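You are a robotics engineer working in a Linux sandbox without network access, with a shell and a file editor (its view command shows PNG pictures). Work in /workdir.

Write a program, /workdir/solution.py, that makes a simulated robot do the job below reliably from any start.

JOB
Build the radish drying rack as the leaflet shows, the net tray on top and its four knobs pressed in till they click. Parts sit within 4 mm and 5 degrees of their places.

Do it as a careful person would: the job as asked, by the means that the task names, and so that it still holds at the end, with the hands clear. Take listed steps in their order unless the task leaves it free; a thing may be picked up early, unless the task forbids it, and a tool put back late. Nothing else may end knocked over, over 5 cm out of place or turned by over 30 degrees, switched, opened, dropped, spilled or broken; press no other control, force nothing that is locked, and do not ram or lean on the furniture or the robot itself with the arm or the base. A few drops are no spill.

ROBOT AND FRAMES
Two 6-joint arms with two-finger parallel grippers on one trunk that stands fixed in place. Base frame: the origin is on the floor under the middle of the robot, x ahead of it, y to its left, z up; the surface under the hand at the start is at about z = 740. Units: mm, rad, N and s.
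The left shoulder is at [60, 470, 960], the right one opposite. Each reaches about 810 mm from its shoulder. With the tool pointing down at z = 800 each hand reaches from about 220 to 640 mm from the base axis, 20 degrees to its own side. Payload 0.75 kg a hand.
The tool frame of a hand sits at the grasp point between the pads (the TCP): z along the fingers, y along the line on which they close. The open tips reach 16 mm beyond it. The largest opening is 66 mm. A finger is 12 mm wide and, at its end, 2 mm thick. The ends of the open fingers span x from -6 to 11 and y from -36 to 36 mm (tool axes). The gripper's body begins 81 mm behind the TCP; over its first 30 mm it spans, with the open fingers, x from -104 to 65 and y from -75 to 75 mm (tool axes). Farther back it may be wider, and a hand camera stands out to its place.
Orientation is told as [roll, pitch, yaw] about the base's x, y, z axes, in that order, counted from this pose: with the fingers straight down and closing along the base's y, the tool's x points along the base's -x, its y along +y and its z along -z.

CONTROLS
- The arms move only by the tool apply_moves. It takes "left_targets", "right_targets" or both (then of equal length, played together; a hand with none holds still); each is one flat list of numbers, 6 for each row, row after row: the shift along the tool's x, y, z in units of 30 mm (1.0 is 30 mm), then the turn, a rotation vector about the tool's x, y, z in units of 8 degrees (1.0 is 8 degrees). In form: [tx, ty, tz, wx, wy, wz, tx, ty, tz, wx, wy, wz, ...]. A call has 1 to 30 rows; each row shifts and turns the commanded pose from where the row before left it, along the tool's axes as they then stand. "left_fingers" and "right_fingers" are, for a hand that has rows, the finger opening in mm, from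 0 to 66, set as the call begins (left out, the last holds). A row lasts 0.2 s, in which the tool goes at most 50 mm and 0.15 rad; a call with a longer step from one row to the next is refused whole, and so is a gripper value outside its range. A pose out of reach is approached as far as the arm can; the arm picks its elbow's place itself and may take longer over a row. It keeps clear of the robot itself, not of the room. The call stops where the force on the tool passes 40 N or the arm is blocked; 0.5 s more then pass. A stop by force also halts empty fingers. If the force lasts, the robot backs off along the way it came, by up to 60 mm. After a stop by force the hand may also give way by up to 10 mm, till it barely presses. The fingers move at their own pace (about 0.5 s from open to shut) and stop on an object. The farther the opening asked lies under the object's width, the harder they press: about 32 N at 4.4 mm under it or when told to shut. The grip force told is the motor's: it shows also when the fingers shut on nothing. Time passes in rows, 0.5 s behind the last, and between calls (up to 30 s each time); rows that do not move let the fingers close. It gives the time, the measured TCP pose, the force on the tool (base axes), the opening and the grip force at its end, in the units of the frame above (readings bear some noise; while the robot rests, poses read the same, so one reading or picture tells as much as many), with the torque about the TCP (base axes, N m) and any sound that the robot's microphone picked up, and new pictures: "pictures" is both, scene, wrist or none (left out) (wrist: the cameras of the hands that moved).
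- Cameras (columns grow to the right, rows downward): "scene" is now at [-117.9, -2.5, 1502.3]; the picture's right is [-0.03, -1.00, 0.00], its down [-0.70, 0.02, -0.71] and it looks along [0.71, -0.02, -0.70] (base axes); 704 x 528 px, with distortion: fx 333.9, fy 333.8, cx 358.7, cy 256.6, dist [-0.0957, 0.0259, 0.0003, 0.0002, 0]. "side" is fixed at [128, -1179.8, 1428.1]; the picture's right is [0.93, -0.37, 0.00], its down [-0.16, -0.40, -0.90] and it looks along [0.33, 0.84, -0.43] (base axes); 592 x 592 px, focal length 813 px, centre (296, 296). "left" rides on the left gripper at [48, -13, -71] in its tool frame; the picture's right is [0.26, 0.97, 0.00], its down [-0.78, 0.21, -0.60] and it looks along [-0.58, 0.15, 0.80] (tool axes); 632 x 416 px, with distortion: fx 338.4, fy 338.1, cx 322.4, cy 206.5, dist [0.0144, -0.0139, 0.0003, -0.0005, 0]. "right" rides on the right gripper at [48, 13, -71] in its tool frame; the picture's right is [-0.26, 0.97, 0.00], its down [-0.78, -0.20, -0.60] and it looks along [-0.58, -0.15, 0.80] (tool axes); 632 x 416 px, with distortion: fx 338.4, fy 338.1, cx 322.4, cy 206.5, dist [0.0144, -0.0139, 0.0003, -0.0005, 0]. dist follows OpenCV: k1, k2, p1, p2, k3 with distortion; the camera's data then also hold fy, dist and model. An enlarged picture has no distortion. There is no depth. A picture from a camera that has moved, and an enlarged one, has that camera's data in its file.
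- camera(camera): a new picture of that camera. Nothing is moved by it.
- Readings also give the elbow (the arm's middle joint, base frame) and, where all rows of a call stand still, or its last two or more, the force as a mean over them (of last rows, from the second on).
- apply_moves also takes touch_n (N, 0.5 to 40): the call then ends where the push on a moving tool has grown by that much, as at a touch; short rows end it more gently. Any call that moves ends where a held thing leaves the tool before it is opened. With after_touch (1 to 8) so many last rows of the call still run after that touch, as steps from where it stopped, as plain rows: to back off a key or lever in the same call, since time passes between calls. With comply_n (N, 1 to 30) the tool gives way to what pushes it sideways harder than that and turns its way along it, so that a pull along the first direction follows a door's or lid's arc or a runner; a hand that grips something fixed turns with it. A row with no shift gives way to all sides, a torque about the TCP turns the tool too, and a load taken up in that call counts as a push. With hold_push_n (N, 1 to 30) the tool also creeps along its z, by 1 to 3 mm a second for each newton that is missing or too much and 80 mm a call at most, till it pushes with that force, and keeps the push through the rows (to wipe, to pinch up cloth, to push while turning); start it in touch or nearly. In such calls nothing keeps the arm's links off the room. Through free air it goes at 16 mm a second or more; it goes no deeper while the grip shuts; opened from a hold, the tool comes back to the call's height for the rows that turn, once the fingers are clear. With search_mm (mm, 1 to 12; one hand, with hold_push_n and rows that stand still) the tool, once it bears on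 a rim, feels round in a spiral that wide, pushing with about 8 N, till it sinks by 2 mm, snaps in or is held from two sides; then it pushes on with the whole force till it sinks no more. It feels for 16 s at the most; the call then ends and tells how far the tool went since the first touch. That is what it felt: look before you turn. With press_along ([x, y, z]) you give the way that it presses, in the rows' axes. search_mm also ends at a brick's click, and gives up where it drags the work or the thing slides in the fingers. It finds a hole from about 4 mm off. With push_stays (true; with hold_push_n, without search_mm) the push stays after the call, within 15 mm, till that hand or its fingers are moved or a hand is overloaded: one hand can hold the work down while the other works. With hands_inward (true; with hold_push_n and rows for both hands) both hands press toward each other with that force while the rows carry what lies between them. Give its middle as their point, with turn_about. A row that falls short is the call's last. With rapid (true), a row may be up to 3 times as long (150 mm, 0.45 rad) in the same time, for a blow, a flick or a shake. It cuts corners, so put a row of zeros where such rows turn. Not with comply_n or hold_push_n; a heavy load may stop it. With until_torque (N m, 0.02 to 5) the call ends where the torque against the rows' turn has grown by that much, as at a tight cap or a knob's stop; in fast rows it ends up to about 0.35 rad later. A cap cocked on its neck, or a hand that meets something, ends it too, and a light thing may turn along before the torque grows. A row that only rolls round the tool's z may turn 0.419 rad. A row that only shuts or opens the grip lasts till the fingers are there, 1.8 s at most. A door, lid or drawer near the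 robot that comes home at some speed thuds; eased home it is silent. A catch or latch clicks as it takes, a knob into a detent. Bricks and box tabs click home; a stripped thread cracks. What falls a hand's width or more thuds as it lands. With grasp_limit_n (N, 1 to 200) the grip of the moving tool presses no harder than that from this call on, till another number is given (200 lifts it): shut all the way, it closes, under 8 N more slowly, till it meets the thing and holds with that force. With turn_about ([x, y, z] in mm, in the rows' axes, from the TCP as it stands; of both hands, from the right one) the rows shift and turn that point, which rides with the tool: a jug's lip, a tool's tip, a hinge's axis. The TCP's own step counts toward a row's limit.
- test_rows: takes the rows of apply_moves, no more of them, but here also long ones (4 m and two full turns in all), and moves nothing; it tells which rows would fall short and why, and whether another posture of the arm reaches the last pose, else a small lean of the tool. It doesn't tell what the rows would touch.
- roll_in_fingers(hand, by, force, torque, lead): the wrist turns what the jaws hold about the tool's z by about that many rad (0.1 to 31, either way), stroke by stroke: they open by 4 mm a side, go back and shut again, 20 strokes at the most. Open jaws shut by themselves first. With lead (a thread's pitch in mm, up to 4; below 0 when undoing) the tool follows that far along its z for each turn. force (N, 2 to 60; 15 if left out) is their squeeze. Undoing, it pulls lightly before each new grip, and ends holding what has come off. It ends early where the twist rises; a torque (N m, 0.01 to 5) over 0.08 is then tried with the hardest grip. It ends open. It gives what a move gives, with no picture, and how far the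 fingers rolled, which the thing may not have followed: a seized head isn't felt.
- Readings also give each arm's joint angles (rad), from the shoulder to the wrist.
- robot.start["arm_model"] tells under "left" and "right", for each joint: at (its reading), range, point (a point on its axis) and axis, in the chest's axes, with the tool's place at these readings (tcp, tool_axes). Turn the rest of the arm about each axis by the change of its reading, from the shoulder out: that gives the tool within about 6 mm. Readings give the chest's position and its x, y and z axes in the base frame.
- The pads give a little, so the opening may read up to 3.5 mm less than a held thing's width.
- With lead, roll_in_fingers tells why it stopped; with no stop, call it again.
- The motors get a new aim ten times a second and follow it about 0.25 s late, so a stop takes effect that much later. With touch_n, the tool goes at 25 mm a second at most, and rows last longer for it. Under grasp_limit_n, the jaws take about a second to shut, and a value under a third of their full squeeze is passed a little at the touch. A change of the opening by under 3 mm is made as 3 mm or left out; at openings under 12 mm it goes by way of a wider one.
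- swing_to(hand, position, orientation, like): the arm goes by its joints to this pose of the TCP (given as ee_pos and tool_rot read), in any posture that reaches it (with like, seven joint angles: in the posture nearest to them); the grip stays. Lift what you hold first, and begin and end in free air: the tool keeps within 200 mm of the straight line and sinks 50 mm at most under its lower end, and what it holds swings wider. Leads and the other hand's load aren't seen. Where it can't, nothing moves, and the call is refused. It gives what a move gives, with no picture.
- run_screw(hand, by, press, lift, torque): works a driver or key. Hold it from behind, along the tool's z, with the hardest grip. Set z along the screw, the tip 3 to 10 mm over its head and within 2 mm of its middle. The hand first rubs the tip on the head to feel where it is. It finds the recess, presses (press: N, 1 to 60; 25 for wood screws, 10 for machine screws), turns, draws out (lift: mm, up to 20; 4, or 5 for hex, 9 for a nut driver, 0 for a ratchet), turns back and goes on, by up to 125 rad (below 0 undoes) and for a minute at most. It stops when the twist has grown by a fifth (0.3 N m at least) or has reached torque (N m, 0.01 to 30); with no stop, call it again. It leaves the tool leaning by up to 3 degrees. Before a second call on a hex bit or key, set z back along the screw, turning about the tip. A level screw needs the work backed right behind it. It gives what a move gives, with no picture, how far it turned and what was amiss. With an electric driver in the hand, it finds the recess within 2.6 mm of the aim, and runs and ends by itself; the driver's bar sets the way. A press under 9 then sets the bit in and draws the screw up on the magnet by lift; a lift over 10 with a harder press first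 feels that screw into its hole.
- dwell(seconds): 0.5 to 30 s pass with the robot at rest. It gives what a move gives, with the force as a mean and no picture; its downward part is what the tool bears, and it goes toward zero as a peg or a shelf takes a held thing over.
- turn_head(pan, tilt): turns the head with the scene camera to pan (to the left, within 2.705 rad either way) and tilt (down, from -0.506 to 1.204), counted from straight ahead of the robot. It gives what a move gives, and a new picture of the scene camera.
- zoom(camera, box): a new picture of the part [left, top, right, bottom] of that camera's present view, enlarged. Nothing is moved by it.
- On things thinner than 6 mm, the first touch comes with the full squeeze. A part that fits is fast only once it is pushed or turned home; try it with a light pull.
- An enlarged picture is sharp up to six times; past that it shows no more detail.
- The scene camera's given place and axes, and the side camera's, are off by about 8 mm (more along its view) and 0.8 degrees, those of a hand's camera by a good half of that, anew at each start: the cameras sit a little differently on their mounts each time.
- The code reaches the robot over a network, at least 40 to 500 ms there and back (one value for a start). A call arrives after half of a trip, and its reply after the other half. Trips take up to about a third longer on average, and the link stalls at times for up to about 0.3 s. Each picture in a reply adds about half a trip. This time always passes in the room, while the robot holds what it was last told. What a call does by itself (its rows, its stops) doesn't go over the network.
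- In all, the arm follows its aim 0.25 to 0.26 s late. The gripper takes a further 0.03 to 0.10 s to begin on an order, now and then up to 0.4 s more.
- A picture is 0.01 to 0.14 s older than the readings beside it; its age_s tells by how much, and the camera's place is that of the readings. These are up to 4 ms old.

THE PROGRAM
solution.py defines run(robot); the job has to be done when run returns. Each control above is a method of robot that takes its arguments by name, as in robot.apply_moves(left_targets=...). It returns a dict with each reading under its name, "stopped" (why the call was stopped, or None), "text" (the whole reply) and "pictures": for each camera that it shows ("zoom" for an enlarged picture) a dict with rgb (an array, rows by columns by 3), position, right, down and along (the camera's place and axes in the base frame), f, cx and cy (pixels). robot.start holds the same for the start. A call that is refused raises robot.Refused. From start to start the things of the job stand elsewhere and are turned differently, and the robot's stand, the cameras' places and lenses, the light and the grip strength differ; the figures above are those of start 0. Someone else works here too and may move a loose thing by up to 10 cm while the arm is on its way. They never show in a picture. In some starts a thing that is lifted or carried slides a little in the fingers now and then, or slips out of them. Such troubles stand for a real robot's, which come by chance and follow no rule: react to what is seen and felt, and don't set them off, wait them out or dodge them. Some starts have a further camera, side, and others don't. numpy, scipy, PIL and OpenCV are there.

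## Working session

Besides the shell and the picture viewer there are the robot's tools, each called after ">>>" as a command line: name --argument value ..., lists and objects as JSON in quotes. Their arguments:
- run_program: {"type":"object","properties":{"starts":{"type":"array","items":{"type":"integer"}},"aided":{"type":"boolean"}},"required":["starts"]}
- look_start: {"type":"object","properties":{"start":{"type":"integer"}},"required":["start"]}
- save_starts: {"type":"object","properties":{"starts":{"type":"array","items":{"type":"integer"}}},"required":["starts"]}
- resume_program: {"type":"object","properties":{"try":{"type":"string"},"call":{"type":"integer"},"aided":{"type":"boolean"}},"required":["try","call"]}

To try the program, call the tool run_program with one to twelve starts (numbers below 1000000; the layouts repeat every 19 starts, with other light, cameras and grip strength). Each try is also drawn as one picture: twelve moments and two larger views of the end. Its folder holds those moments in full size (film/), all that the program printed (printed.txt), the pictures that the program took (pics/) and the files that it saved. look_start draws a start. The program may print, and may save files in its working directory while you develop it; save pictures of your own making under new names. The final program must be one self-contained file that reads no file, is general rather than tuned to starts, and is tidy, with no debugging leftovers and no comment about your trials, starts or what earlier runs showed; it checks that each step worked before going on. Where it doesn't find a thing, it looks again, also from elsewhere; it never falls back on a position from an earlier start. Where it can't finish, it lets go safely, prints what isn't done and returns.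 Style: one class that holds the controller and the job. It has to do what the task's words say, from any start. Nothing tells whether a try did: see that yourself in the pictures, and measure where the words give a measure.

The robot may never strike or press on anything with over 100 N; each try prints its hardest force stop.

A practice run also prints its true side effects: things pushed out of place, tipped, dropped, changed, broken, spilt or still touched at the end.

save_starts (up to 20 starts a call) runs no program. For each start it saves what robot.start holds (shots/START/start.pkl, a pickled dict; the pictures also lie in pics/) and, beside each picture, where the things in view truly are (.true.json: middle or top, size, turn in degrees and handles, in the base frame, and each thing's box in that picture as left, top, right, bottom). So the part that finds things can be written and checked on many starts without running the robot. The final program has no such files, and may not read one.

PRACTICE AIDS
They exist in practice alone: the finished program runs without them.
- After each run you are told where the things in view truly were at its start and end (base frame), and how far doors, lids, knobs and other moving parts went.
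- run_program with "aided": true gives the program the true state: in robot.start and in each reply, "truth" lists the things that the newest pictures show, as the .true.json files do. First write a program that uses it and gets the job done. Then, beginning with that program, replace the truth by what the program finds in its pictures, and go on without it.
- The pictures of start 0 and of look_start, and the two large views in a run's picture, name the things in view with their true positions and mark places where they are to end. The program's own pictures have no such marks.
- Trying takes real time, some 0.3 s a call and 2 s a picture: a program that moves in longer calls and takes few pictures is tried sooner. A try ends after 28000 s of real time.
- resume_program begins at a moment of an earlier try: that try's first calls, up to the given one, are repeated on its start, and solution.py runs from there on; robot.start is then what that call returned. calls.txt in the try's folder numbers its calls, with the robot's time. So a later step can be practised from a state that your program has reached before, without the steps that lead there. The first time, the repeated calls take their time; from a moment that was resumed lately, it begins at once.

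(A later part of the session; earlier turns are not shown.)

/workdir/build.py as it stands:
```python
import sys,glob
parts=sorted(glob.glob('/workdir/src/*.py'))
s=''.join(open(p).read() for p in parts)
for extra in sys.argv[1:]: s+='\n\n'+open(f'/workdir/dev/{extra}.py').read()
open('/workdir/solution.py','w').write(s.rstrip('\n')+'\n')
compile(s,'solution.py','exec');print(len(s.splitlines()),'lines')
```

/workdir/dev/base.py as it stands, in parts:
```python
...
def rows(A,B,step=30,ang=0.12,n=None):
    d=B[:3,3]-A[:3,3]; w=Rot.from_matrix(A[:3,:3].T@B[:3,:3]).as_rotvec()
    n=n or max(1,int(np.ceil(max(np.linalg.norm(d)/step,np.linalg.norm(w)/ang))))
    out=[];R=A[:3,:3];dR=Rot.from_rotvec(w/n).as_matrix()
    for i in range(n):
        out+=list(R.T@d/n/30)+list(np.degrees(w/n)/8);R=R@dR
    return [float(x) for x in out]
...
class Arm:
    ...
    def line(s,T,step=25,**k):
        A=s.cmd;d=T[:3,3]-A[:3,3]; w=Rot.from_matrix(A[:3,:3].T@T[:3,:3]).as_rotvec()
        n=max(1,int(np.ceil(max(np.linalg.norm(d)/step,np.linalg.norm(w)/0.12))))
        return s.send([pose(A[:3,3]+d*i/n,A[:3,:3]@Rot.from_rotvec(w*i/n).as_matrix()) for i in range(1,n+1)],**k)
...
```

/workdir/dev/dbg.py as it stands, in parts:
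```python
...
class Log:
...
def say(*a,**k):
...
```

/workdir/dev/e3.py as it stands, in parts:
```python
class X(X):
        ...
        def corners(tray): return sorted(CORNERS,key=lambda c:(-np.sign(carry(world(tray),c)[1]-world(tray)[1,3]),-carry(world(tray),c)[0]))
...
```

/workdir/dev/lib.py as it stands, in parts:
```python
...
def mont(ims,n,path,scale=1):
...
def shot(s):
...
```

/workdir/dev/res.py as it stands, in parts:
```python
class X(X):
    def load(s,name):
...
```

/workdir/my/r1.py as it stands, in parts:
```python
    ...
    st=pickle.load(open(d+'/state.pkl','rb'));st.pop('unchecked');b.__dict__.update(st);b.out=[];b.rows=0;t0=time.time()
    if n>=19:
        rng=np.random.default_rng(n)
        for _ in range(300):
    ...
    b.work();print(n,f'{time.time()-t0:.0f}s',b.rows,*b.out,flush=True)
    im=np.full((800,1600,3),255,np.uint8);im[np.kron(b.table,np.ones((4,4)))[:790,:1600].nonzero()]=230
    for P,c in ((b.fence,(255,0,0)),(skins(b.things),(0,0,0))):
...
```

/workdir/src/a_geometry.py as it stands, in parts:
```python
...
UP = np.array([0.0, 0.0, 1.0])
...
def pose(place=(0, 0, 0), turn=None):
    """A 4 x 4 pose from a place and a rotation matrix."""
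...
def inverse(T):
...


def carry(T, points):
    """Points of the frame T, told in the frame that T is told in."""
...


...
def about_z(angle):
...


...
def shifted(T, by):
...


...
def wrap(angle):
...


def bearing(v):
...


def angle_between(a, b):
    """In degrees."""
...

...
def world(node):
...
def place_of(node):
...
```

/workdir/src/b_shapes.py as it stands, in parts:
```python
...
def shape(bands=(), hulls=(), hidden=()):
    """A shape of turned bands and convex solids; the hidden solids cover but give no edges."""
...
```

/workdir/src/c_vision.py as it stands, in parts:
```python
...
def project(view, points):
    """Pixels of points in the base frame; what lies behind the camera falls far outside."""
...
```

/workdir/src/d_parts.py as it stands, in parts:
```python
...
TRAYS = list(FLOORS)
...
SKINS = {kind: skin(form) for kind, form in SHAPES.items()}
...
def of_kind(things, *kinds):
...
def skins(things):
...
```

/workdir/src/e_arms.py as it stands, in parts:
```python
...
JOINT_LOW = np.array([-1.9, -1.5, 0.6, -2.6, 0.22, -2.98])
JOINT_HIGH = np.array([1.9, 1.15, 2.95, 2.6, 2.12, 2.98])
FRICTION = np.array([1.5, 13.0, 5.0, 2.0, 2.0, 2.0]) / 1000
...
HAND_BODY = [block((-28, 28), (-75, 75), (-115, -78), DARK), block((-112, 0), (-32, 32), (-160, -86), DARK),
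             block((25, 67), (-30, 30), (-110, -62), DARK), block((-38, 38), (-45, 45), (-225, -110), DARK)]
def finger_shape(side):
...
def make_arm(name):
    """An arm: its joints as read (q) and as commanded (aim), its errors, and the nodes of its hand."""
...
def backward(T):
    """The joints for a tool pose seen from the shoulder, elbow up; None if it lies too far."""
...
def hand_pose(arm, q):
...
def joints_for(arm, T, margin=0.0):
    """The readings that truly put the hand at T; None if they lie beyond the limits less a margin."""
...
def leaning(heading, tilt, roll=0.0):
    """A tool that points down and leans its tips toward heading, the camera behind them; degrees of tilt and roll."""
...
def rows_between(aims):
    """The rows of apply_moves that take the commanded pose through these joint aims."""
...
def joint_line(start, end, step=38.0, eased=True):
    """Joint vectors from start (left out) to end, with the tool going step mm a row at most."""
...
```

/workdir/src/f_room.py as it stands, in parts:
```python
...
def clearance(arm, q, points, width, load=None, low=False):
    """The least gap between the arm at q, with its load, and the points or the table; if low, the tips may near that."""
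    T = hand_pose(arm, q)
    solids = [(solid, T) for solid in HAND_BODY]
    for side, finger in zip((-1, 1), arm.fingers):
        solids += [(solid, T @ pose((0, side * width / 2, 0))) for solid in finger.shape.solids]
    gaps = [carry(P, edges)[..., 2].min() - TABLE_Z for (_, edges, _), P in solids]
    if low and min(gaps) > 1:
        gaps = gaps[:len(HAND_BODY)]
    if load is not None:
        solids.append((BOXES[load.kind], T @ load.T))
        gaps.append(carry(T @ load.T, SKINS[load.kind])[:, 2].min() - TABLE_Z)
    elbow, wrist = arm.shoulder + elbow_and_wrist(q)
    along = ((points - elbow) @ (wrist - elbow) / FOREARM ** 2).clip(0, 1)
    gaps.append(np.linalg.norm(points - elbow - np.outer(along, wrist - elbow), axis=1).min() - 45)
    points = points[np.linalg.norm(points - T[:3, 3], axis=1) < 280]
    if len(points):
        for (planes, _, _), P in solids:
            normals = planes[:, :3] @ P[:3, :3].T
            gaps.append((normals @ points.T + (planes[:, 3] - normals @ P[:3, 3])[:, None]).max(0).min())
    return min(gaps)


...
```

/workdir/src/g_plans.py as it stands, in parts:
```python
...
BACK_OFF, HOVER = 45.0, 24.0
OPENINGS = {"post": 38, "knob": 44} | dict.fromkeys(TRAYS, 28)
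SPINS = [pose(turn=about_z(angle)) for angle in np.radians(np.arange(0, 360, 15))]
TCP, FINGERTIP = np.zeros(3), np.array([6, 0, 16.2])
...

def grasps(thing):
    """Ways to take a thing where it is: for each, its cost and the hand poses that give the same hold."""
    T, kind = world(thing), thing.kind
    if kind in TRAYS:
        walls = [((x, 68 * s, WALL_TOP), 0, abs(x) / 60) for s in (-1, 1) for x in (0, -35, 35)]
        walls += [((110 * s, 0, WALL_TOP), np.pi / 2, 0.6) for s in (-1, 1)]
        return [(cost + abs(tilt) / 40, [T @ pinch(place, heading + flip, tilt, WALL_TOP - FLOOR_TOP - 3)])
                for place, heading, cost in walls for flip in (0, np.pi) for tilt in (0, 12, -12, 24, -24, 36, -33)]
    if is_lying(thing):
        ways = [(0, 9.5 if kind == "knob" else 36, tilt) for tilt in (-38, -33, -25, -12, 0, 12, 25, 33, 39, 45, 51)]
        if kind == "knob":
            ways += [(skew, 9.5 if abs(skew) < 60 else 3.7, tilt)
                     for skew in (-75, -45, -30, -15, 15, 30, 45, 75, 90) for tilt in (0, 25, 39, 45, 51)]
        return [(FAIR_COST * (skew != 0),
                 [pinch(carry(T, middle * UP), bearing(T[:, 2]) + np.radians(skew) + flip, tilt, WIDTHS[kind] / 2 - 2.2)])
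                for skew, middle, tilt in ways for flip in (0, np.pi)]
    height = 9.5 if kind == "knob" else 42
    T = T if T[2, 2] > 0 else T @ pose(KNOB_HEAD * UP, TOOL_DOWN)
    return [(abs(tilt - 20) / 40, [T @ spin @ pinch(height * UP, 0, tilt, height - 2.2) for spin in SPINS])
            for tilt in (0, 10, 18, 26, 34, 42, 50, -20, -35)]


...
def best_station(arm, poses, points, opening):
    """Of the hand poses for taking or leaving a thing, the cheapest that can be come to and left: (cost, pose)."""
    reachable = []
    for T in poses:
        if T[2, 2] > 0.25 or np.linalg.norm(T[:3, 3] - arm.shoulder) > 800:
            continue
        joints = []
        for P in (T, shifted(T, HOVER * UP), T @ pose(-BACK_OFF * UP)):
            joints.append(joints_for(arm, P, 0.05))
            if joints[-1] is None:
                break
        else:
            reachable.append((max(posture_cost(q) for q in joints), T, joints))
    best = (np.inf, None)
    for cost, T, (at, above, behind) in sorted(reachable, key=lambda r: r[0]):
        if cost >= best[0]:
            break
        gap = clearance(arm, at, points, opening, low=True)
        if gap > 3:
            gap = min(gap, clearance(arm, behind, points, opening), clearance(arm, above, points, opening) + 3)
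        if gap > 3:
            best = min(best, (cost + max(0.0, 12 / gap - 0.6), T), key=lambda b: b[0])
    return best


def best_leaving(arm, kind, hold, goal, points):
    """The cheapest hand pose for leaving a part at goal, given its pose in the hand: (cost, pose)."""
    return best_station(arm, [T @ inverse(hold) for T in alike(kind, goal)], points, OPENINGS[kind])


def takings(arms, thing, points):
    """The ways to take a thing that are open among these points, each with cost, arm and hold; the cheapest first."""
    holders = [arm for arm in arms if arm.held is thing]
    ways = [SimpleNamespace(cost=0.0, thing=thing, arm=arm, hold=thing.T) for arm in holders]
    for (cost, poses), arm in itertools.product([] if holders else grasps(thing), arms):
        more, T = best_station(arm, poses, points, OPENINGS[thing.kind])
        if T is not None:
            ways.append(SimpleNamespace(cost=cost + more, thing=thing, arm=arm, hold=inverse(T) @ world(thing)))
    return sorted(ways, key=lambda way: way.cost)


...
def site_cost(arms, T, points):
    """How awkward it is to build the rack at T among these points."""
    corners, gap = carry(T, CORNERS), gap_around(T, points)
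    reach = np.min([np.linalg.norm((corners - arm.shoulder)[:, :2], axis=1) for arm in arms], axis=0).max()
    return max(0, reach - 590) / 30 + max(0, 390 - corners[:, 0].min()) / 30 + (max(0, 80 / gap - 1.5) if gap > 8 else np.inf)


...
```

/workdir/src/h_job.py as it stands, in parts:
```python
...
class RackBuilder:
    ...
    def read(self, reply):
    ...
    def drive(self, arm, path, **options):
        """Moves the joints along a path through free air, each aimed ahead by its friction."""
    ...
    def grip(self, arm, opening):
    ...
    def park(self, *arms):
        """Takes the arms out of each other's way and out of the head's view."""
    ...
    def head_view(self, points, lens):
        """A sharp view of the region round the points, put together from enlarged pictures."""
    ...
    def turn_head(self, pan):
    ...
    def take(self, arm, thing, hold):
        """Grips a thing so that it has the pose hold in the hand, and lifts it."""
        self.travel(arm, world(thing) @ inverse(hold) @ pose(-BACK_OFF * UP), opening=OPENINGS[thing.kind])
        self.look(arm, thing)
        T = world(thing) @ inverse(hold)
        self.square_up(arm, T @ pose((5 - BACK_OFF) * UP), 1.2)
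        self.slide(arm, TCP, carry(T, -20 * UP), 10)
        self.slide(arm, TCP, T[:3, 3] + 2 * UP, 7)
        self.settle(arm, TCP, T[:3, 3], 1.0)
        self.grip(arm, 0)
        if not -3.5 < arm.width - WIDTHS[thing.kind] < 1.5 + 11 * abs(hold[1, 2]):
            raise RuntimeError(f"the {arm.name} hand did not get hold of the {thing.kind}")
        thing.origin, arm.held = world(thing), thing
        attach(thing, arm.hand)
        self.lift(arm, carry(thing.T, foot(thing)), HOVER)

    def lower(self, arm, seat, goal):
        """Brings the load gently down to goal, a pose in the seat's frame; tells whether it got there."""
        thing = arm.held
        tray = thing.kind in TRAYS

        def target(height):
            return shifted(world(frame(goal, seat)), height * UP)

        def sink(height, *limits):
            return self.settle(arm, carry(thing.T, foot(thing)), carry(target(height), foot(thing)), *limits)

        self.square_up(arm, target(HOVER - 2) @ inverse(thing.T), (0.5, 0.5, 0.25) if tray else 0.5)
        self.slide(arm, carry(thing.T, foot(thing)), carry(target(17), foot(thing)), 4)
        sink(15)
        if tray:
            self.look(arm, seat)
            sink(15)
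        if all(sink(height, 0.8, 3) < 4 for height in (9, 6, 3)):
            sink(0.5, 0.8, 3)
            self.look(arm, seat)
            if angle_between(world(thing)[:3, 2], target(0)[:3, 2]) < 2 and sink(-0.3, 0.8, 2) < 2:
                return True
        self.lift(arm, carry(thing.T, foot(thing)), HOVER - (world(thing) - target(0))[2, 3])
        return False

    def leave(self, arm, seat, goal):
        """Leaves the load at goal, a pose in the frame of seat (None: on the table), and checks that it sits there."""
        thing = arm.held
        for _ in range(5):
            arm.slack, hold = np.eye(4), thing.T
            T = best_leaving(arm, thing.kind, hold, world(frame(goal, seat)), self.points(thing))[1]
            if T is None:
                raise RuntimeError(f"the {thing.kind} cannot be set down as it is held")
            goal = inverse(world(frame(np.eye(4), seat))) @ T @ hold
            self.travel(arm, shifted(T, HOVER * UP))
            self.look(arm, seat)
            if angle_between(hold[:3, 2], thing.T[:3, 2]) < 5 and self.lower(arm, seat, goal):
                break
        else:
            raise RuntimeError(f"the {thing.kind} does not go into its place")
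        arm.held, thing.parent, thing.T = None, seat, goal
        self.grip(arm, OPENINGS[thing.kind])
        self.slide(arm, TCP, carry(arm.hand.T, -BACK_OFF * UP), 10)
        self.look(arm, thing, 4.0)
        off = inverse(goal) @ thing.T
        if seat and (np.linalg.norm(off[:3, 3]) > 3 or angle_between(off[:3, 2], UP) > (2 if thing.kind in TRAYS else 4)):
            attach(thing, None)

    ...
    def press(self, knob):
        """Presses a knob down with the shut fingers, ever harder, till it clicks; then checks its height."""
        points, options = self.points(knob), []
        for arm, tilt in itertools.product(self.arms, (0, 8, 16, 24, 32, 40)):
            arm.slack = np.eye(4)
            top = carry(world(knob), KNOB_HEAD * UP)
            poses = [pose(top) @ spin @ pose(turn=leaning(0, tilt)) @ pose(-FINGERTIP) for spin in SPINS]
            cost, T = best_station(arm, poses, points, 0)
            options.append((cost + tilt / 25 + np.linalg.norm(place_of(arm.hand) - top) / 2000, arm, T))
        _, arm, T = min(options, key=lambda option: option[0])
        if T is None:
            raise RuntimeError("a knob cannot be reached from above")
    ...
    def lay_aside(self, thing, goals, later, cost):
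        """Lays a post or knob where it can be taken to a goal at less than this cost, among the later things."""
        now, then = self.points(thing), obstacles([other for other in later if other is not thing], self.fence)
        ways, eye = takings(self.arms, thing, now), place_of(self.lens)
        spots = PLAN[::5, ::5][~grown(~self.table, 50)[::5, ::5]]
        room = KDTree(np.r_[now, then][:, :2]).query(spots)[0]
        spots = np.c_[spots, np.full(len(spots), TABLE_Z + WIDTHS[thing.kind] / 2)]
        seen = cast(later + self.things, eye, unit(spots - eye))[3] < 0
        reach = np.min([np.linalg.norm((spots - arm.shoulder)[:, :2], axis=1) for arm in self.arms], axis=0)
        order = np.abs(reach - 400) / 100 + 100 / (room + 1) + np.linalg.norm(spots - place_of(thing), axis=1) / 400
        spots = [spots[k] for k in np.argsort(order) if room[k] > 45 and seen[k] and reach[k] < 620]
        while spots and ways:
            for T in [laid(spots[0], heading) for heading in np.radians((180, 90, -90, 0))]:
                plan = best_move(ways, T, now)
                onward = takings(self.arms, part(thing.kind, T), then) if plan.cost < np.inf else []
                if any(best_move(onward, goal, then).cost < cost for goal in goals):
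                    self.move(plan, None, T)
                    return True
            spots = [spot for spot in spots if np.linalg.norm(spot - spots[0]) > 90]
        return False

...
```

```bash
cd /workdir && python - <<'E'
import re
def sub(f,a,b):
    s=open(f).read();assert s.count(a)==1,(f,a,s.count(a));open(f,'w').write(s.replace(a,b))
sub('src/f_room.py','''    if low and min(gaps) > 1:
        gaps = gaps[:len(HAND_BODY)]
''','''    if low:
        gaps[len(HAND_BODY):] = [13 + 3.3 * gap for gap in gaps[len(HAND_BODY):]]
''')
sub('src/g_plans.py','''    return max(0, reach - 590) / 30 + max(0, 390 - corners[:, 0].min()) / 30 + (max(0, 80 / gap - 1.5) if gap > 8 else np.inf)
''','''    if gap < 8 or reach > 690:
        return np.inf
    return max(0, reach - 590) / 25 + max(0, 390 - corners[:, 0].min()) / 30 + max(0, 70 / gap - 1.5)
''')
sub('src/h_job.py','(0, 8, 16, 24, 32, 40))','range(0, 57, 8))')
sub('src/h_job.py','''        sink(15)
        if tray:
''','''        sink(15)
        if seat is None:
            sink(9, 0.8, 3)
            return all(sink(height, 0.8, 3) < 1.2 for height in (5, 2.5, 0, -2.5)) or True
        if tray:
''')
E
cat > dev/sub.py <<'E'
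def sub(f,a,b):
    f='/workdir/'+f;s=open(f).read();assert s.count(a)==1,(f,a,s.count(a));open(f,'w').write(s.replace(a,b))
E
(python my/r1.py 0 1 3 6 > /tmp/a.txt &  python my/r1.py 7 18 2 4 > /tmp/b.txt; wait); cat /tmp/a.txt /tmp/b.txt | cut -c1-700
```

```text
The rack is built and its four knobs have clicked.
0 18s 1969 cal7 cal7 d@520,85:L1.8 k@290,120:L6.7 p:L1.0 p:L0.8 p:R1.4 p:R1.0 s:L0.8 p:L1.1 p:L0.9 p:R1.8 p:R2.1 n:R3.0 k:L3.2 k:L2.2 k:R2.2 k:L2.4
The rack is built and its four knobs have clicked.
1 17s 1933 cal7 cal6 d@540,-80:R2.3 k@370,-160:R1.0 p:L1.8 p:L1.0 p:R1.4 p:R0.8 s:L3.8 p:L1.6 p:L1.6 p:R1.6 p:R1.3 n:R1.5 k:L2.9 k:R3.0 k:R3.3 k:R2.1
The rack is built and its four knobs have clicked.
3 21s 2353 cal7 cal7 d@440,55:L1.0 k@290,140:R6.7 k@390,-240:R2.1 k@370,720:L2.0 k@290,-140:R3.1 p:L1.2 p:L1.0 p:R0.9 p:R0.9 s:L0.8 p:L1.7 p:L0.9 p:R0.9 p:R1.1 n:R2.0 k:L2.5 k:L2.9 k:R2.0 k:R2.7
The rack is built and its four knobs have clicked.
6 23s 2043 cal7 cal7 k@410,-660:R0.9 k@450,-560:R0.9 d@440,-20:L2.9 p:L0.9 p:L0.9 p:R0.9 p:R0.9 s:L1.3 p:L0.9 p:L1.0 p:R0.9 p:R1.7 n:R1.2 k:L3.0 k:R2.4 k:R2.1 k:R2.1
Not done: knobs (a part cannot be brought to its place).
7 15s 1716 cal7 cal7 d@480,25:L1.5 k@310,100:L1.1 p:L1.0 p:L0.9 p:R1.6 p:R0.9 s:L1.2 p:L0.9 p:L0.8 p:R1.3 p:R1.1 n:R1.9 k:L3.4 k:L3.2 k:R2.3
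Not done: knobs (a part cannot be brought to its place).
18 15s 1776 cal7 cal7 d@480,-20:R1.7 k@430,320:L1.2 k@330,-120:R4.0 p:L1.2 p:L1.0 p:R1.1 p:R0.9 s:L2.1 p:L1.0 p:L0.9 p:R1.1 p:R1.5 n:R1.4 k:L2.0 k:R2.7
The rack is built and its four knobs have clicked.
2 21s 2086 cal7 cal7 d@460,-35:R1.1 k@310,120:L0.9 k@410,-640:R1.1 p:L1.0 p:L1.0 p:R0.9 p:R0.8 s:L1.6 p:L1.2 p:L1.8 p:R1.4 p:R1.0 n:R1.3 k:L2.2 k:L2.1 k:R2.1 k:L6.8
The rack is built and its four knobs have clicked.
4 16s 2008 cal7 cal7 d@460,10:L1.9 k@370,200:L1.1 k@430,360:L9.7 p:L0.9 p:L0.9 p:R0.9 p:R0.9 s:L1.3 p:L0.9 p:L0.9 p:R1.1 p:R1.5 n:R1.8 k:L2.1 k:L2.4 k:R2.2 k:R4.1
```

```bash
cd /workdir && cat > my/p2.py <<'E'
import sys;sys.path.insert(0,'/workdir/dev')
from lib import *
ims=[]
for n in range(19):
    r,T=shot(n);arms=[make_arm('left'),make_arm('right')]
    out=[]
    for k in of_kind(T,'knob'):
        d=[np.linalg.norm((place_of(k)-a.shoulder)[:2]) for a in arms];j=int(np.argmin(d))
        if d[j]>640: out.append(f'{place_of(k)[:2].round()} r={d[j]:.0f} {"LR"[j]} rel.heading {np.degrees(wrap(bearing(k.T[:,2])-bearing(place_of(k)-arms[j].shoulder))):.0f}')
    print(n,len(of_kind(T,'knob')),*out,sep=' | ')
    if n in (7,18): ims.append(r['pictures']['scene']['rgb'][100:330,90:620])
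mont(ims,1,'my/a.png',2)
E
python my/p2.py
```

```text
0 | 4
1 | 4
2 | 4
3 | 4 | [694. 207.] r=686 L rel.heading 175
4 | 4 | [654. 144.] r=678 L rel.heading 55
5 | 4
6 | 4
7 | 4 | [ 673. -110.] r=711 R rel.heading -7
8 | 4
9 | 4
10 | 4
11 | 4
12 | 4
13 | 4
14 | 4 | [667. 263.] r=641 L rel.heading 20
15 | 4
16 | 4 | [536.  20.] r=655 L rel.heading -161
17 | 4
18 | 4 | [670. 108.] r=709 L rel.heading -40
```

View /workdir/my/a.png

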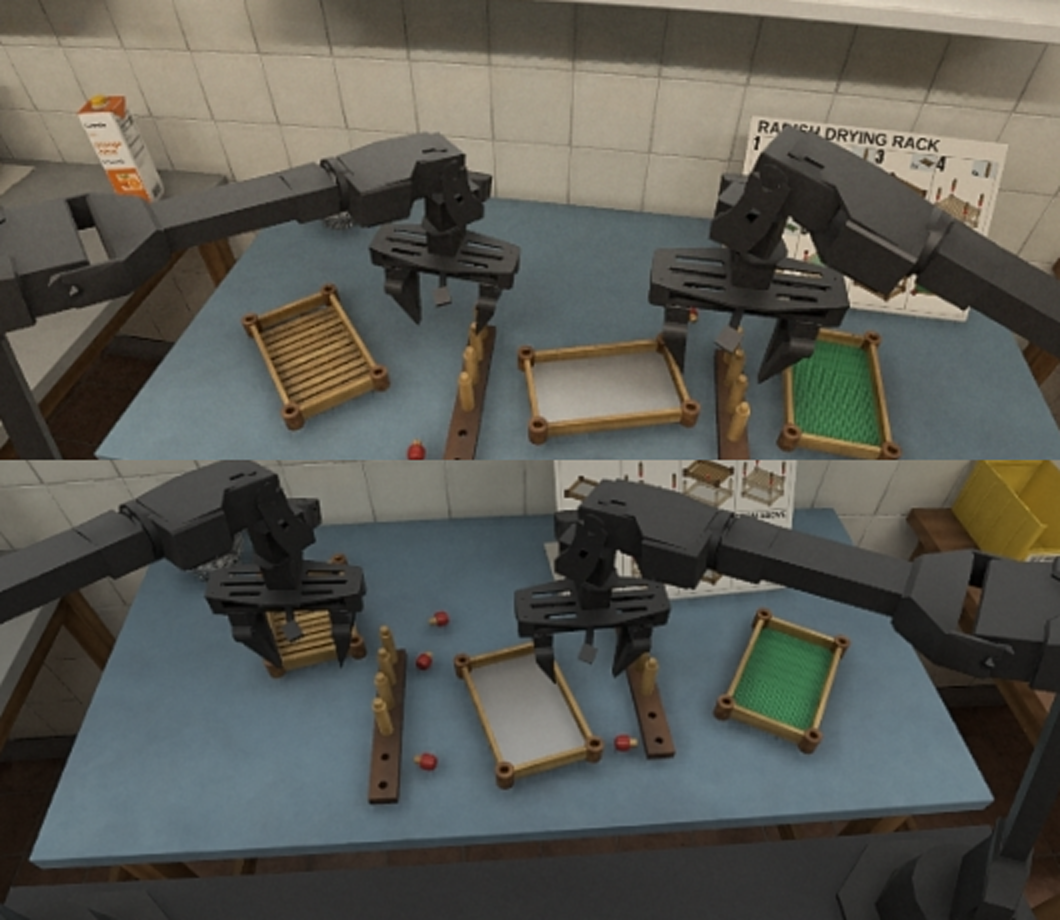

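```bash
cd /workdir && python - <<'E'
import sys;sys.path.insert(0,'dev')
from sub import sub
sub('my/r1.py','''    if n>=19:
''','''    tt=of_kind(shot(n%19)[1],'knob');off=np.mean([place_of(k) for k in of_kind(b.things,'knob')],0)-np.mean([place_of(k) for k in tt],0)
    for a in b.arms: a.errors[6:8]=off[:2];a.hand.T=hand_pose(a,a.q)
    if n>=19:
''')
sub('my/r1.py','''    im=np.full''','''    pickle.dump((b.things,b.fence,b.arms),open(f'/tmp/end{n}.pkl','wb'))
    im=np.full''')
E
(python my/r1.py 7 > /tmp/a.txt &  python my/r1.py 18 > /tmp/b.txt; wait); cat /tmp/a.txt /tmp/b.txt | cut -c1-700
cat > my/p3.py <<'E'
import sys;sys.path.insert(0,'/workdir/dev')
from lib import *
for n in sys.argv[1:]:
    things,fence,arms=pickle.load(open(f'/tmp/end{n}.pkl','rb'))
    for k in [k for k in of_kind(things,'knob') if k.parent is None]:
        print(n,place_of(k))
        sets={'fence':fence,'boards':skins(of_kind(things,'board')),'rack':skins([t for t in things if t.kind not in('board',) and t is not k])}
        for arm in arms:
            for c,(T,) in grasps(k):
                q=joints_for(arm,T,0.05)
                if q is None: continue
                print('  ',arm.name,c,f'tilt {angle_between(T[:3,2],-UP):.0f} camdown {T[2,0]<0} head {np.degrees(bearing(T[:3,2])):.0f} q2 {q[2]:.2f}',{a:round(clearance(arm,q,P,44,low=True),1) for a,P in sets.items()})
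E
python my/p3.py 7 18 | sed 's/np.float64//g' | head -40
```

```text
Not done: knobs (a part cannot be brought to its place).
7 16s 1721 cal7 cal7 d@480,25:L1.6 k@310,100:L1.1 p:L1.0 p:L0.9 p:R1.5 p:R0.9 s:L1.3 p:L0.9 p:L0.8 p:R1.1 p:R1.1 n:R1.8 k:L3.4 k:L3.3 k:R2.3
Not done: knobs (a part cannot be brought to its place).
18 16s 1793 cal7 cal7 d@480,-20:R1.3 k@430,320:L1.3 k@330,-120:R4.0 p:L1.1 p:L1.0 p:R1.0 p:R0.9 s:L1.8 p:L0.9 p:L0.9 p:R1.0 p:R1.4 n:R1.3 k:L2.0 k:R2.7
7 [683.01 -95.52 751.65]
18 [596.13 126.7  751.65]
   left 0.0 tilt 33 camdown False head -23 q2 1.36 {'fence': (26.5), 'boards': (-1.7), 'rack': (-18.1)}
   left 0.0 tilt 25 camdown False head -23 q2 1.21 {'fence': (25.1), 'boards': (-0.2), 'rack': (-18.3)}
   left 0.0 tilt 12 camdown False head -23 q2 0.86 {'fence': (22.6), 'boards': (0.8), 'rack': (-14.9)}
   left 0.0 tilt 12 camdown True head -23 q2 0.83 {'fence': (20.7), 'boards': (0.1), 'rack': (-14.6)}
   left 0.0 tilt 25 camdown True head -23 q2 1.19 {'fence': (21.2), 'boards': (-1.8), 'rack': (-18.3)}
   left 0.0 tilt 33 camdown True head -23 q2 1.35 {'fence': (21.4), 'boards': (-2.7), 'rack': (-18.4)}
   left 5.0 tilt 25 camdown True head -68 q2 1.08 {'fence': (21.2), 'boards': (5.2), 'rack': (-1.5)}
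   left 5.0 tilt 39 camdown True head -68 q2 1.30 {'fence': (21.6), 'boards': (1.3), 'rack': (13.0)}
   left 5.0 tilt 45 camdown True head -68 q2 1.36 {'fence': (16.5), 'boards': (-0.6), 'rack': (14.6)}
   left 5.0 tilt 51 camdown True head -68 q2 1.41 {'fence': (6.3), 'boards': (-2.6), 'rack': (6.3)}
   left 5.0 tilt 25 camdown True head -53 q2 1.17 {'fence': (21.2), 'boards': (1.6), 'rack': (-12.8)}
   left 5.0 tilt 39 camdown True head -53 q2 1.41 {'fence': (21.6), 'boards': (-1.6), 'rack': (0.8)}
   left 5.0 tilt 45 camdown True head -53 q2 1.49 {'fence': (16.5), 'boards': (-2.6), 'rack': (6.3)}
   left 5.0 tilt 51 camdown True head -53 q2 1.55 {'fence': (6.3), 'boards': (-6.0), 'rack': (6.3)}
   left 5.0 tilt 25 camdown True head -38 q2 1.20 {'fence': (21.2), 'boards': (-0.6), 'rack': (-17.6)}
   left 5.0 tilt 25 camdown True head -8 q2 1.14 {'fence': (21.2), 'boards': (-1.4), 'rack': (-22.1)}
   left 5.0 tilt 39 camdown True head -8 q2 1.37 {'fence': (21.6), 'boards': (-1.7), 'rack': (-18.4)}
   left 5.0 tilt 45 camdown True head -8 q2 1.44 {'fence': (16.5), 'boards': (-2.3), 'rack': (-18.1)}
   left 5.0 tilt 51 camdown True head -8 q2 1.50 {'fence': (6.3), 'boards': (-6.2), 'rack': (-16.7)}
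   left 5.0 tilt 25 camdown True head 7 q2 1.03 {'fence': (21.2), 'boards': (1.1), 'rack': (-37.5)}
   left 5.0 tilt 39 camdown True head 7 q2 1.23 {'fence': (21.6), 'boards': (-0.1), 'rack': (-25.9)}
   left 5.0 tilt 45 camdown True head 7 q2 1.29 {'fence': (16.5), 'boards': (-0.4), 'rack': (-26.7)}
   left 5.0 tilt 51 camdown True head 7 q2 1.33 {'fence': (6.3), 'boards': (-1.1), 'rack': (-27.2)}
   left 5.0 tilt 25 camdown True head 22 q2 0.86 {'fence': (21.2), 'boards': (2.5), 'rack': (-42.3)}
   left 5.0 tilt 39 camdown True head 22 q2 1.02 {'fence': (21.6), 'boards': (3.5), 'rack': (-43.6)}
   left 5.0 tilt 45 camdown True head 22 q2 1.06 {'fence': (16.5), 'boards': (3.9), 'rack': (-33.8)}
   left 5.0 tilt 51 camdown True head 22 q2 1.08 {'fence': (6.3), 'boards': (4.2), 'rack': (-36.7)}
18 [685.09 111.06 751.65]
```

```bash
cd /workdir && python - <<'E'
import pickle,json
r=pickle.load(open('shots/7/start.pkl','rb'))
m=r['arm_model']
print(type(m['left']))
print(json.dumps(m['left'],default=lambda x:x.tolist())[:1500])
E
grep -n "1\.15\|JOINT_HIGH" -r dev my | head
```

```text
<class 'dict'>
{"at": [0.72117, 0.18309, 0.0, 1.53868, 0.00035, 1.43693, 0.71698], "range": [[-3.05433, 3.05433], [-1.81514, 1.22173], [0.0, 0.0], [0.03491, 3.10669], [-3.05433, 3.05433], [-1.8326, 2.19911], [-3.05433, 3.05433]], "point": [[60.0, 470.0, -48.0], [60.0, 470.0, 0.0], [60.0, 470.0, 0.0], [145.0, 395.3, 284.1], [293.5, 264.7, 254.1], [367.7, 199.4, 239.0], [366.4, 200.6, 134.3]], "axis": [[0.0, 0.0, -1.0], [0.6603, 0.751, 0.0], [0.0, 0.0, 0.0], [0.6603, 0.751, 0.0], [-0.7425, 0.6528, 0.1504], [0.6603, 0.751, -0.0003], [0.0131, -0.0111, 0.9999]], "slides": [false, false, false, false, false, false, false], "tcp": [365.2, 201.6, 39.3], "tool_axes": [[-0.9999, 0.0033, 0.0124], [0.0034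, 0.9999, 0.0111], [-0.0123, 0.0111, -0.9999]]}
dev/vis.py:53:F=dict(x0=-1.15,x1=8.76,zt=14.9,t=2.0,xn=21.5,xo=20.07,xf=-21.03,yi=5.46,yo=26.3,zb=-41)
```

```bash
cd /workdir && python - <<'E'
import sys;sys.path.insert(0,'dev')
from sub import sub
sub('src/e_arms.py','JOINT_HIGH = np.array([1.9, 1.15, 2.95, 2.6, 2.12, 2.98])','JOINT_HIGH = np.array([1.9, 1.22, 2.95, 2.6, 2.12, 2.98])')
sub('src/g_plans.py','''OPENINGS = {"post": 38, "knob": 44} | dict.fromkeys(TRAYS, 28)
''','')
sub('src/g_plans.py','''def grasps(thing):
    """Ways to take a thing where it is: for each, its cost and the hand poses that give the same hold."""
''','''def opening_for(kind, hold):
    """How wide the fingers open round a part that has the pose hold in the hand."""
    if kind in TRAYS:
        return 28.0
    return min(66.0, 2 * np.abs(carry(hold, SKINS[kind])[:, 1]).max() + (19 if kind == "post" else 13))


def grasps(thing, makeshift):
    """Ways to take a thing where it is: for each, its cost and the hand poses that give the same hold.

    Makeshift ways pinch a knob askew; they serve only to lay it elsewhere.
    """
''')
sub('src/g_plans.py','''        if kind == "knob":
            ways += [(skew, 9.5 if abs(skew) < 60 else 3.7, tilt)
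                     for skew in (-75, -45, -30, -15, 15, 30, 45, 75, 90) for tilt in (0, 25, 39, 45, 51)]
''','''        if kind == "knob" and makeshift:
            ways += [(skew, 9.5 if abs(skew) < 60 else 3.7, tilt)
                     for skew in range(-75, 91, 15) if skew for tilt in (0, 25, 39, 45, 51)]
''')
sub('src/g_plans.py','joints_for(arm, P, 0.05)','joints_for(arm, P, 0.035)')
sub('src/g_plans.py','points, OPENINGS[kind])','points, opening_for(kind, hold))')
sub('src/g_plans.py','def takings(arms, thing, points):','def takings(arms, thing, points, makeshift=False):')
sub('src/g_plans.py','''else grasps(thing), arms):
        more, T = best_station(arm, poses, points, OPENINGS[thing.kind])
''','''else grasps(thing, makeshift), arms):
        more, T = best_station(arm, poses, points, opening_for(thing.kind, inverse(poses[0]) @ world(thing)))
''')
sub('src/h_job.py','pose(-BACK_OFF * UP), opening=OPENINGS[thing.kind])','pose(-BACK_OFF * UP), opening=opening_for(thing.kind, hold))')
sub('src/h_job.py','''        arm.held, thing.parent, thing.T = None, seat, goal
        self.grip(arm, OPENINGS[thing.kind])
''','''        opening = opening_for(thing.kind, thing.T)
        arm.held, thing.parent, thing.T = None, seat, goal
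        self.grip(arm, opening)
''')
sub('src/h_job.py','ways, eye = takings(self.arms, thing, now), place_of','ways, eye = takings(self.arms, thing, now, makeshift=True), place_of')
sub('my/p3.py','grasps(k)','grasps(k,True)')
sub('my/p3.py','clearance(arm,q,P,44,low=True)','clearance(arm,q,P,opening_for("knob",inverse(T)@k.T),low=True)')
E
(python my/r1.py 7 > /tmp/a.txt &  python my/r1.py 18 > /tmp/b.txt; wait); cat /tmp/a.txt /tmp/b.txt | cut -c1-700;python my/p3.py 7 18 | sed 's/np.float64//g' | head -20
```

```text
Not done: knobs (a part cannot be brought to its place).
7 16s 1736 cal7 cal7 d@480,25:L1.4 k@310,100:L1.0 p:L1.0 p:L0.9 p:R1.4 p:R0.9 s:L1.3 p:L0.8 p:L0.7 p:R1.0 p:R1.0 n:R1.8 k:L3.3 k:L3.8 k:R2.8
Not done: knobs (a part cannot be brought to its place).
18 17s 2005 cal7 cal7 d@480,-20:R1.2 k@430,320:L1.2 k@330,-120:R3.0 p:L1.1 p:L1.0 p:R0.9 p:R0.8 s:L1.8 p:L0.9 k@450,540:L7.1 p:L0.9 p:R1.0 p:R1.4 n:R1.3 k:L2.7 k:L2.8 k:R3.2
7 [683.01 -95.52 751.65]
18 [685.09 111.06 751.65]
   left 5.0 tilt 51 camdown True head -49 q2 0.90 {'fence': (6.3), 'boards': (-5.2), 'rack': (6.3)}
   left 5.0 tilt 45 camdown True head -34 q2 0.87 {'fence': (16.5), 'boards': (0.4), 'rack': (16.5)}
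   left 5.0 tilt 45 camdown True head -19 q2 0.87 {'fence': (16.5), 'boards': (1.0), 'rack': (-4.9)}
   left 5.0 tilt 51 camdown True head -19 q2 0.98 {'fence': (6.3), 'boards': (-5.3), 'rack': (-1.6)}
```

```bash
cd /workdir && cat > my/p4.py <<'E'
import sys;sys.path.insert(0,'/workdir/dev')
from lib import *
for n in (7,18):
    things,fence,arms=pickle.load(open(f'/tmp/end{n}.pkl','rb'))
    k=[k for k in of_kind(things,'knob') if k.parent is None][0];arm=arms[n==7];print(arm.errors[6:9],place_of(k),k.T[:3,2],[ (place_of(b),np.degrees(bearing(b.T[:,0]))) for b in of_kind(things,'board')])
    for c,(T,) in grasps(k,True):
        q=backward(shifted(T,-arm.shoulder-arm.errors[6:9]))
        if q is not None and q[1]<1.25: print(c,f'tilt {angle_between(T[:3,2],-UP):.0f} camdown {T[2,0]<0} head {np.degrees(bearing(T[:3,2])):.0f}',q, round(clearance(arm,q,skins(of_kind(things,'board')),44,low=True),1))
E
python my/p4.py
```

```text
[ 8.94 13.02  0.  ] [683.01 -95.52 751.65] [ 0.94  0.35 -0.  ] [(array([ 469.27, -153.86,  740.  ]), np.float64(0.2820442137410131)), (array([458.98, 228.09, 740.  ]), np.float64(4.957143928478825))]
0.0 tilt 45 camdown True head 20 [ 0.57  1.19  0.78 -0.38  0.43  0.51] 0.8
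0.0 tilt 51 camdown True head 20 [ 0.58  1.15  0.91 -0.73  0.27  0.85] -5.2
5.0 tilt 51 camdown True head 5 [ 0.65  1.23  0.74 -0.91  0.55  1.2 ] 1.5
5.0 tilt 39 camdown True head 35 [ 0.51  1.25  0.61  0.12  0.61 -0.18] 7.6
5.0 tilt 45 camdown True head 35 [ 0.51  1.18  0.8   0.2   0.39 -0.27] 0.5
5.0 tilt 51 camdown True head 35 [ 0.5   1.14  0.93  0.45  0.2  -0.52] -5.8
5.0 tilt 45 camdown True head 50 [ 0.44  1.24  0.68  0.58  0.57 -0.83] 1.0
5.0 tilt 51 camdown True head 50 [ 0.43  1.2   0.82  0.9   0.44 -1.14] -6.8
[14.61  3.54  0.  ] [685.09 111.06 751.65] [ 0.2  -0.98  0.  ] [(array([473.89, 180.98, 740.  ]), np.float64(-0.13841873359557302)), (array([ 521.91, -217.92,  740.  ]), np.float64(1.6778365644924904))]
5.0 tilt 45 camdown True head -49 [-0.47  1.19  0.78 -0.58  0.5   0.8 ] 1.3
5.0 tilt 51 camdown True head -49 [-0.46  1.16  0.9  -0.94  0.38  1.16] -5.2
5.0 tilt 39 camdown True head -34 [-0.54  1.2   0.69 -0.06  0.57  0.09] 7.6
5.0 tilt 45 camdown True head -34 [-0.53  1.15  0.87 -0.11  0.35  0.15] 0.4
5.0 tilt 51 camdown True head -34 [-0.53  1.12  0.99 -0.29  0.15  0.32] -6.4
5.0 tilt 39 camdown True head -19 [-0.59  1.2   0.7   0.29  0.6  -0.45] 8.0
5.0 tilt 45 camdown True head -19 [-0.59  1.15  0.87  0.49  0.41 -0.65] 1.0
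5.0 tilt 51 camdown True head -19 [-0.6   1.12  0.98  0.91  0.27 -1.07] -5.3
5.0 tilt 45 camdown True head -4 [-0.66  1.23  0.68  0.7   0.66 -1.03] 15.9
5.0 tilt 51 camdown True head -4 [-0.67  1.2   0.81  0.98  0.56 -1.31] 6.3
```

```bash
cd /workdir && cat > dev/x1.py <<'E'
class X(RackBuilder):
    def work(s):
        s.park(*s.arms);s.turn_head(0.0);arm=s.arms[0]
        for q1 in (1.15,1.18,1.2,1.21,1.218,1.23,1.26):
            for q2,q4 in ((0.8,0.43),(0.5,0.6),(1.0,0.12)):
                q=np.array([-0.3,q1,q2,0.1,q4,0.1]);rows=rows_between([arm.aim]+joint_line(arm.aim,q,45,eased=False))
                try: r=s.robot.test_rows(left_targets=rows.ravel().tolist())['text']
                except Exception as e: r=str(e)
                say(q1,q2,q4,len(rows),r[:170].replace('\n',' '))
        ims=[]
        for T in (pose((330,30,1130),leaning(-1.2,70)@about_z(np.pi/2)),pose((330,30,1130),leaning(-1.4,100)@about_z(-np.pi/2)),pose((330,100,1130),leaning(-1.57,90))):
            q=joints_for(arm,T)
            if q is None: say('no');continue
            s.drive(arm,joint_line(arm.q,q));s.turn_head(0.0)
            v=s.head_view(carry(arm.hand.T,list(itertools.product((-60,90),(-50,50),(-130,20)))),s.lens)
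            pickle.dump((v,arm.hand.T),open(f'v{len(ims)}.pkl','wb'));ims.append(v)
def run(robot):
    rb=Log(robot)
    try: X(rb).work()
    except Exception: say(traceback.format_exc());print(traceback.format_exc())
E
python build.py dbg x1
```

```text
1821 lines
```

>>> run_program --starts '[1]' --aided true

```text
start 1: the program ran to its end; ended at 41 s after 35 calls; force stops 0; side effects: none; picture: runs/025_start1/film.png
truly, at the start (base frame, mm): drip tray middle [592.0, -52.0, 756.0], turned 73.0 degrees; slatted tray middle [666.0, 328.0, 756.0], turned 61.0 degrees; net tray middle [525.0, -505.0, 756.0], turned -72.0 degrees; bamboo post middle [486.0, 127.0, 785.0], turned -90.0 degrees; bamboo post middle [486.0, -267.0, 785.0], turned -90.0 degrees; bamboo post middle [534.0, 127.0, 785.0], turned -90.0 degrees; bamboo post middle [534.0, -267.0, 785.0], turned -90.0 degrees; bamboo post middle [582.0, 127.0, 785.0], turned -90.0 degrees; bamboo post middle [582.0, -267.0, 785.0], turned -90.0 degrees; bamboo post middle [630.0, 127.0, 785.0], turned -90.0 degrees; bamboo post middle [630.0, -267.0, 785.0], turned -90.0 degrees; corner knob middle [365.0, -60.0, 752.0], turned -105.0 degrees; corner knob middle [461.0, -310.0, 752.0], turned 130.0 degrees; corner knob middle [443.0, 60.0, 752.0], turned -88.0 degrees; corner knob middle [426.0, -148.0, 752.0], turned 107.0 degrees; peg board middle [510.0, -267.0, 748.0], turned -90.0 degrees
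truly, at the end (base frame, mm): drip tray middle [592.0, -52.0, 756.0], turned 73.0 degrees; slatted tray middle [666.0, 328.0, 756.0], turned 61.0 degrees; net tray middle [525.0, -505.0, 756.0], turned -72.0 degrees; bamboo post middle [486.0, 127.0, 785.0], turned -90.0 degrees; bamboo post middle [486.0, -267.0, 785.0], turned -90.0 degrees; bamboo post middle [534.0, 127.0, 785.0], turned -90.0 degrees; bamboo post middle [534.0, -267.0, 785.0], turned -90.0 degrees; bamboo post middle [582.0, 127.0, 785.0], turned -90.0 degrees; bamboo post middle [582.0, -267.0, 785.0], turned -90.0 degrees; bamboo post middle [630.0, 127.0, 785.0], turned -90.0 degrees; bamboo post middle [630.0, -267.0, 785.0], turned -90.0 degrees; corner knob middle [365.0, -60.0, 752.0], turned -105.0 degrees; corner knob middle [461.0, -310.0, 752.0], turned 130.0 degrees; corner knob middle [443.0, 60.0, 752.0], turned -88.0 degrees; corner knob middle [426.0, -148.0, 752.0], turned 107.0 degrees; peg board middle [510.0, 127.0, 748.0], turned -90.0 degrees
```

```bash
cd /workdir && cat runs/025_start1/dbg.txt | cut -c1-200; cat > my/v1.py <<'E'
import sys;sys.path.insert(0,'/workdir/dev')
from lib import *
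ims=[]
for f in sorted(glob.glob('runs/025_start1/v*.pkl')):
    v,T=pickle.load(open(f,'rb'));im=v.rgb.clip(0,255).astype(np.uint8).copy();im=(255*(im/255)**.55).astype(np.uint8)
    for _,E,_ in [HAND_BODY[2]]+finger_shape(1).solids[:1]:
        for a,b in E:
            o=(0,33,0) if E.shape[0] and np.abs(E[...,2]).min()<20 else (0,0,0)
            p=project(v,carry(T,[a+o,b+o]));cv2.line(im,tuple(p[0].astype(int)),tuple(p[1].astype(int)),(255,0,0),1)
    ims.append(cv2.resize(im,None,fx=600/im.shape[1],fy=600/im.shape[1]))
mont(ims,3,'my/a.png')
E
python my/v1.py
```

```text
1.15 0.8 0.43 17 every row is in reach
1.15 0.5 0.6 17 every row is in reach
1.15 1.0 0.12 17 every row is in reach
1.18 0.8 0.43 17 every row is in reach
1.18 0.5 0.6 17 every row is in reach
1.18 1.0 0.12 17 every row is in reach
1.2 0.8 0.43 18 every row is in reach
1.2 0.5 0.6 17 every row is in reach
1.2 1.0 0.12 18 every row is in reach
1.21 0.8 0.43 18 every row is in reach
1.21 0.5 0.6 17 every row is in reach
1.21 1.0 0.12 18 every row is in reach
1.218 0.8 0.43 18 every row is in reach
1.218 0.5 0.6 17 every row is in reach
1.218 1.0 0.12 18 every row is in reach
1.23 0.8 0.43 18 every row is in reach
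1.23 0.5 0.6 17 every row is in reach
1.23 1.0 0.12 18 every row is in reach
1.26 0.8 0.43 18 left hand would fall short: row 18 (row 18: joint 2 at its end (1 is at the shoulder); short by 12.0 mm and 0.017 rad; no clear posture reaches the last pose from here; i
1.26 0.5 0.6 17 left hand would fall short: row 17 (row 17: joint 2 at its end (1 is at the shoulder); short by 10.0 mm and 0.017 rad; no clear posture reaches the last pose from here; i
1.26 1.0 0.12 18 left hand would fall short: row 18 (row 18: joint 2 at its end (1 is at the shoulder); short by 16.0 mm and 0.017 rad; no clear posture reaches the last pose from here)
```

View /workdir/my/a.png

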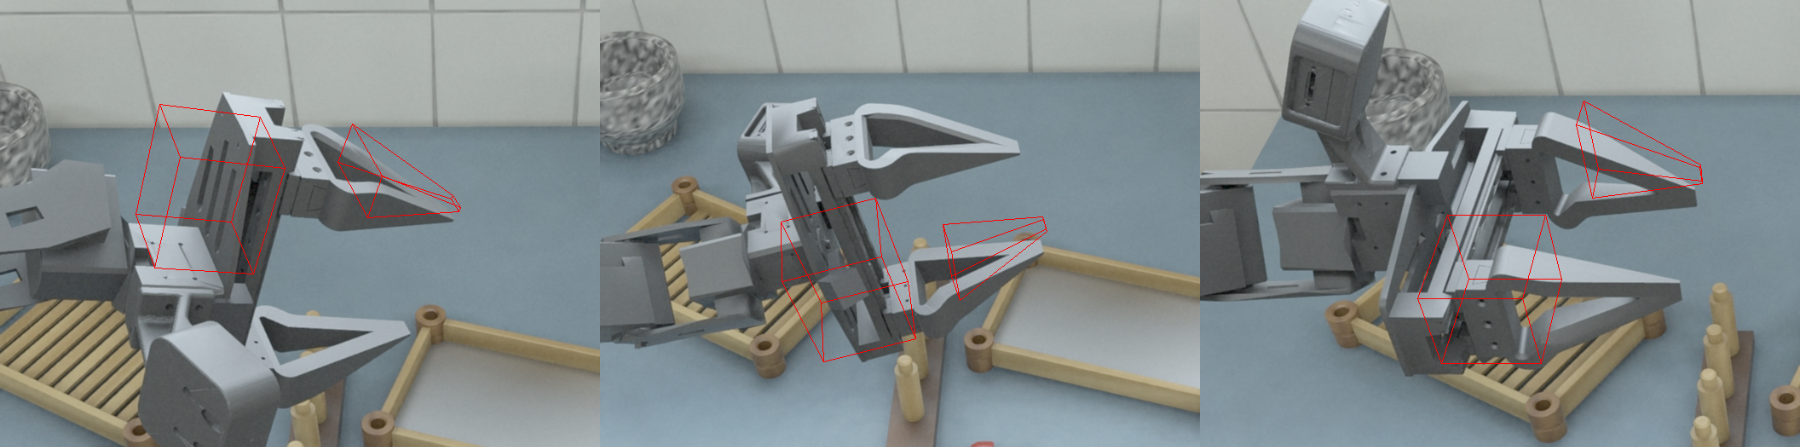

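```bash
cd /workdir && cat > my/v1.py <<'E'
import sys;sys.path.insert(0,'/workdir/dev')
from lib import *
ims=[]
for f in sorted(glob.glob('runs/025_start1/v*.pkl'))[1:]:
    v,T=pickle.load(open(f,'rb'));im=v.rgb.clip(0,255).astype(np.uint8).copy();im=(255*(im/255)**.5).astype(np.uint8)
    p=project(v,carry(T,[(48,-13,-71)]))[0].astype(int);cv2.circle(im,tuple(p),3,(255,0,0),-1)
    im=im[max(0,p[1]-160):p[1]+160,max(0,p[0]-160):p[0]+160]
    ims.append(cv2.resize(im,None,fx=2,fy=2))
r,_=shot(18);ims.append(cv2.resize((255*(r['pictures']['scene']['rgb'][130:220,340:430]/255)**.5).astype(np.uint8),None,fx=6,fy=6,interpolation=cv2.INTER_CUBIC))
mont(ims,3,'my/a.png',.8)
E
python my/v1.py
```

```text
(no output)
```

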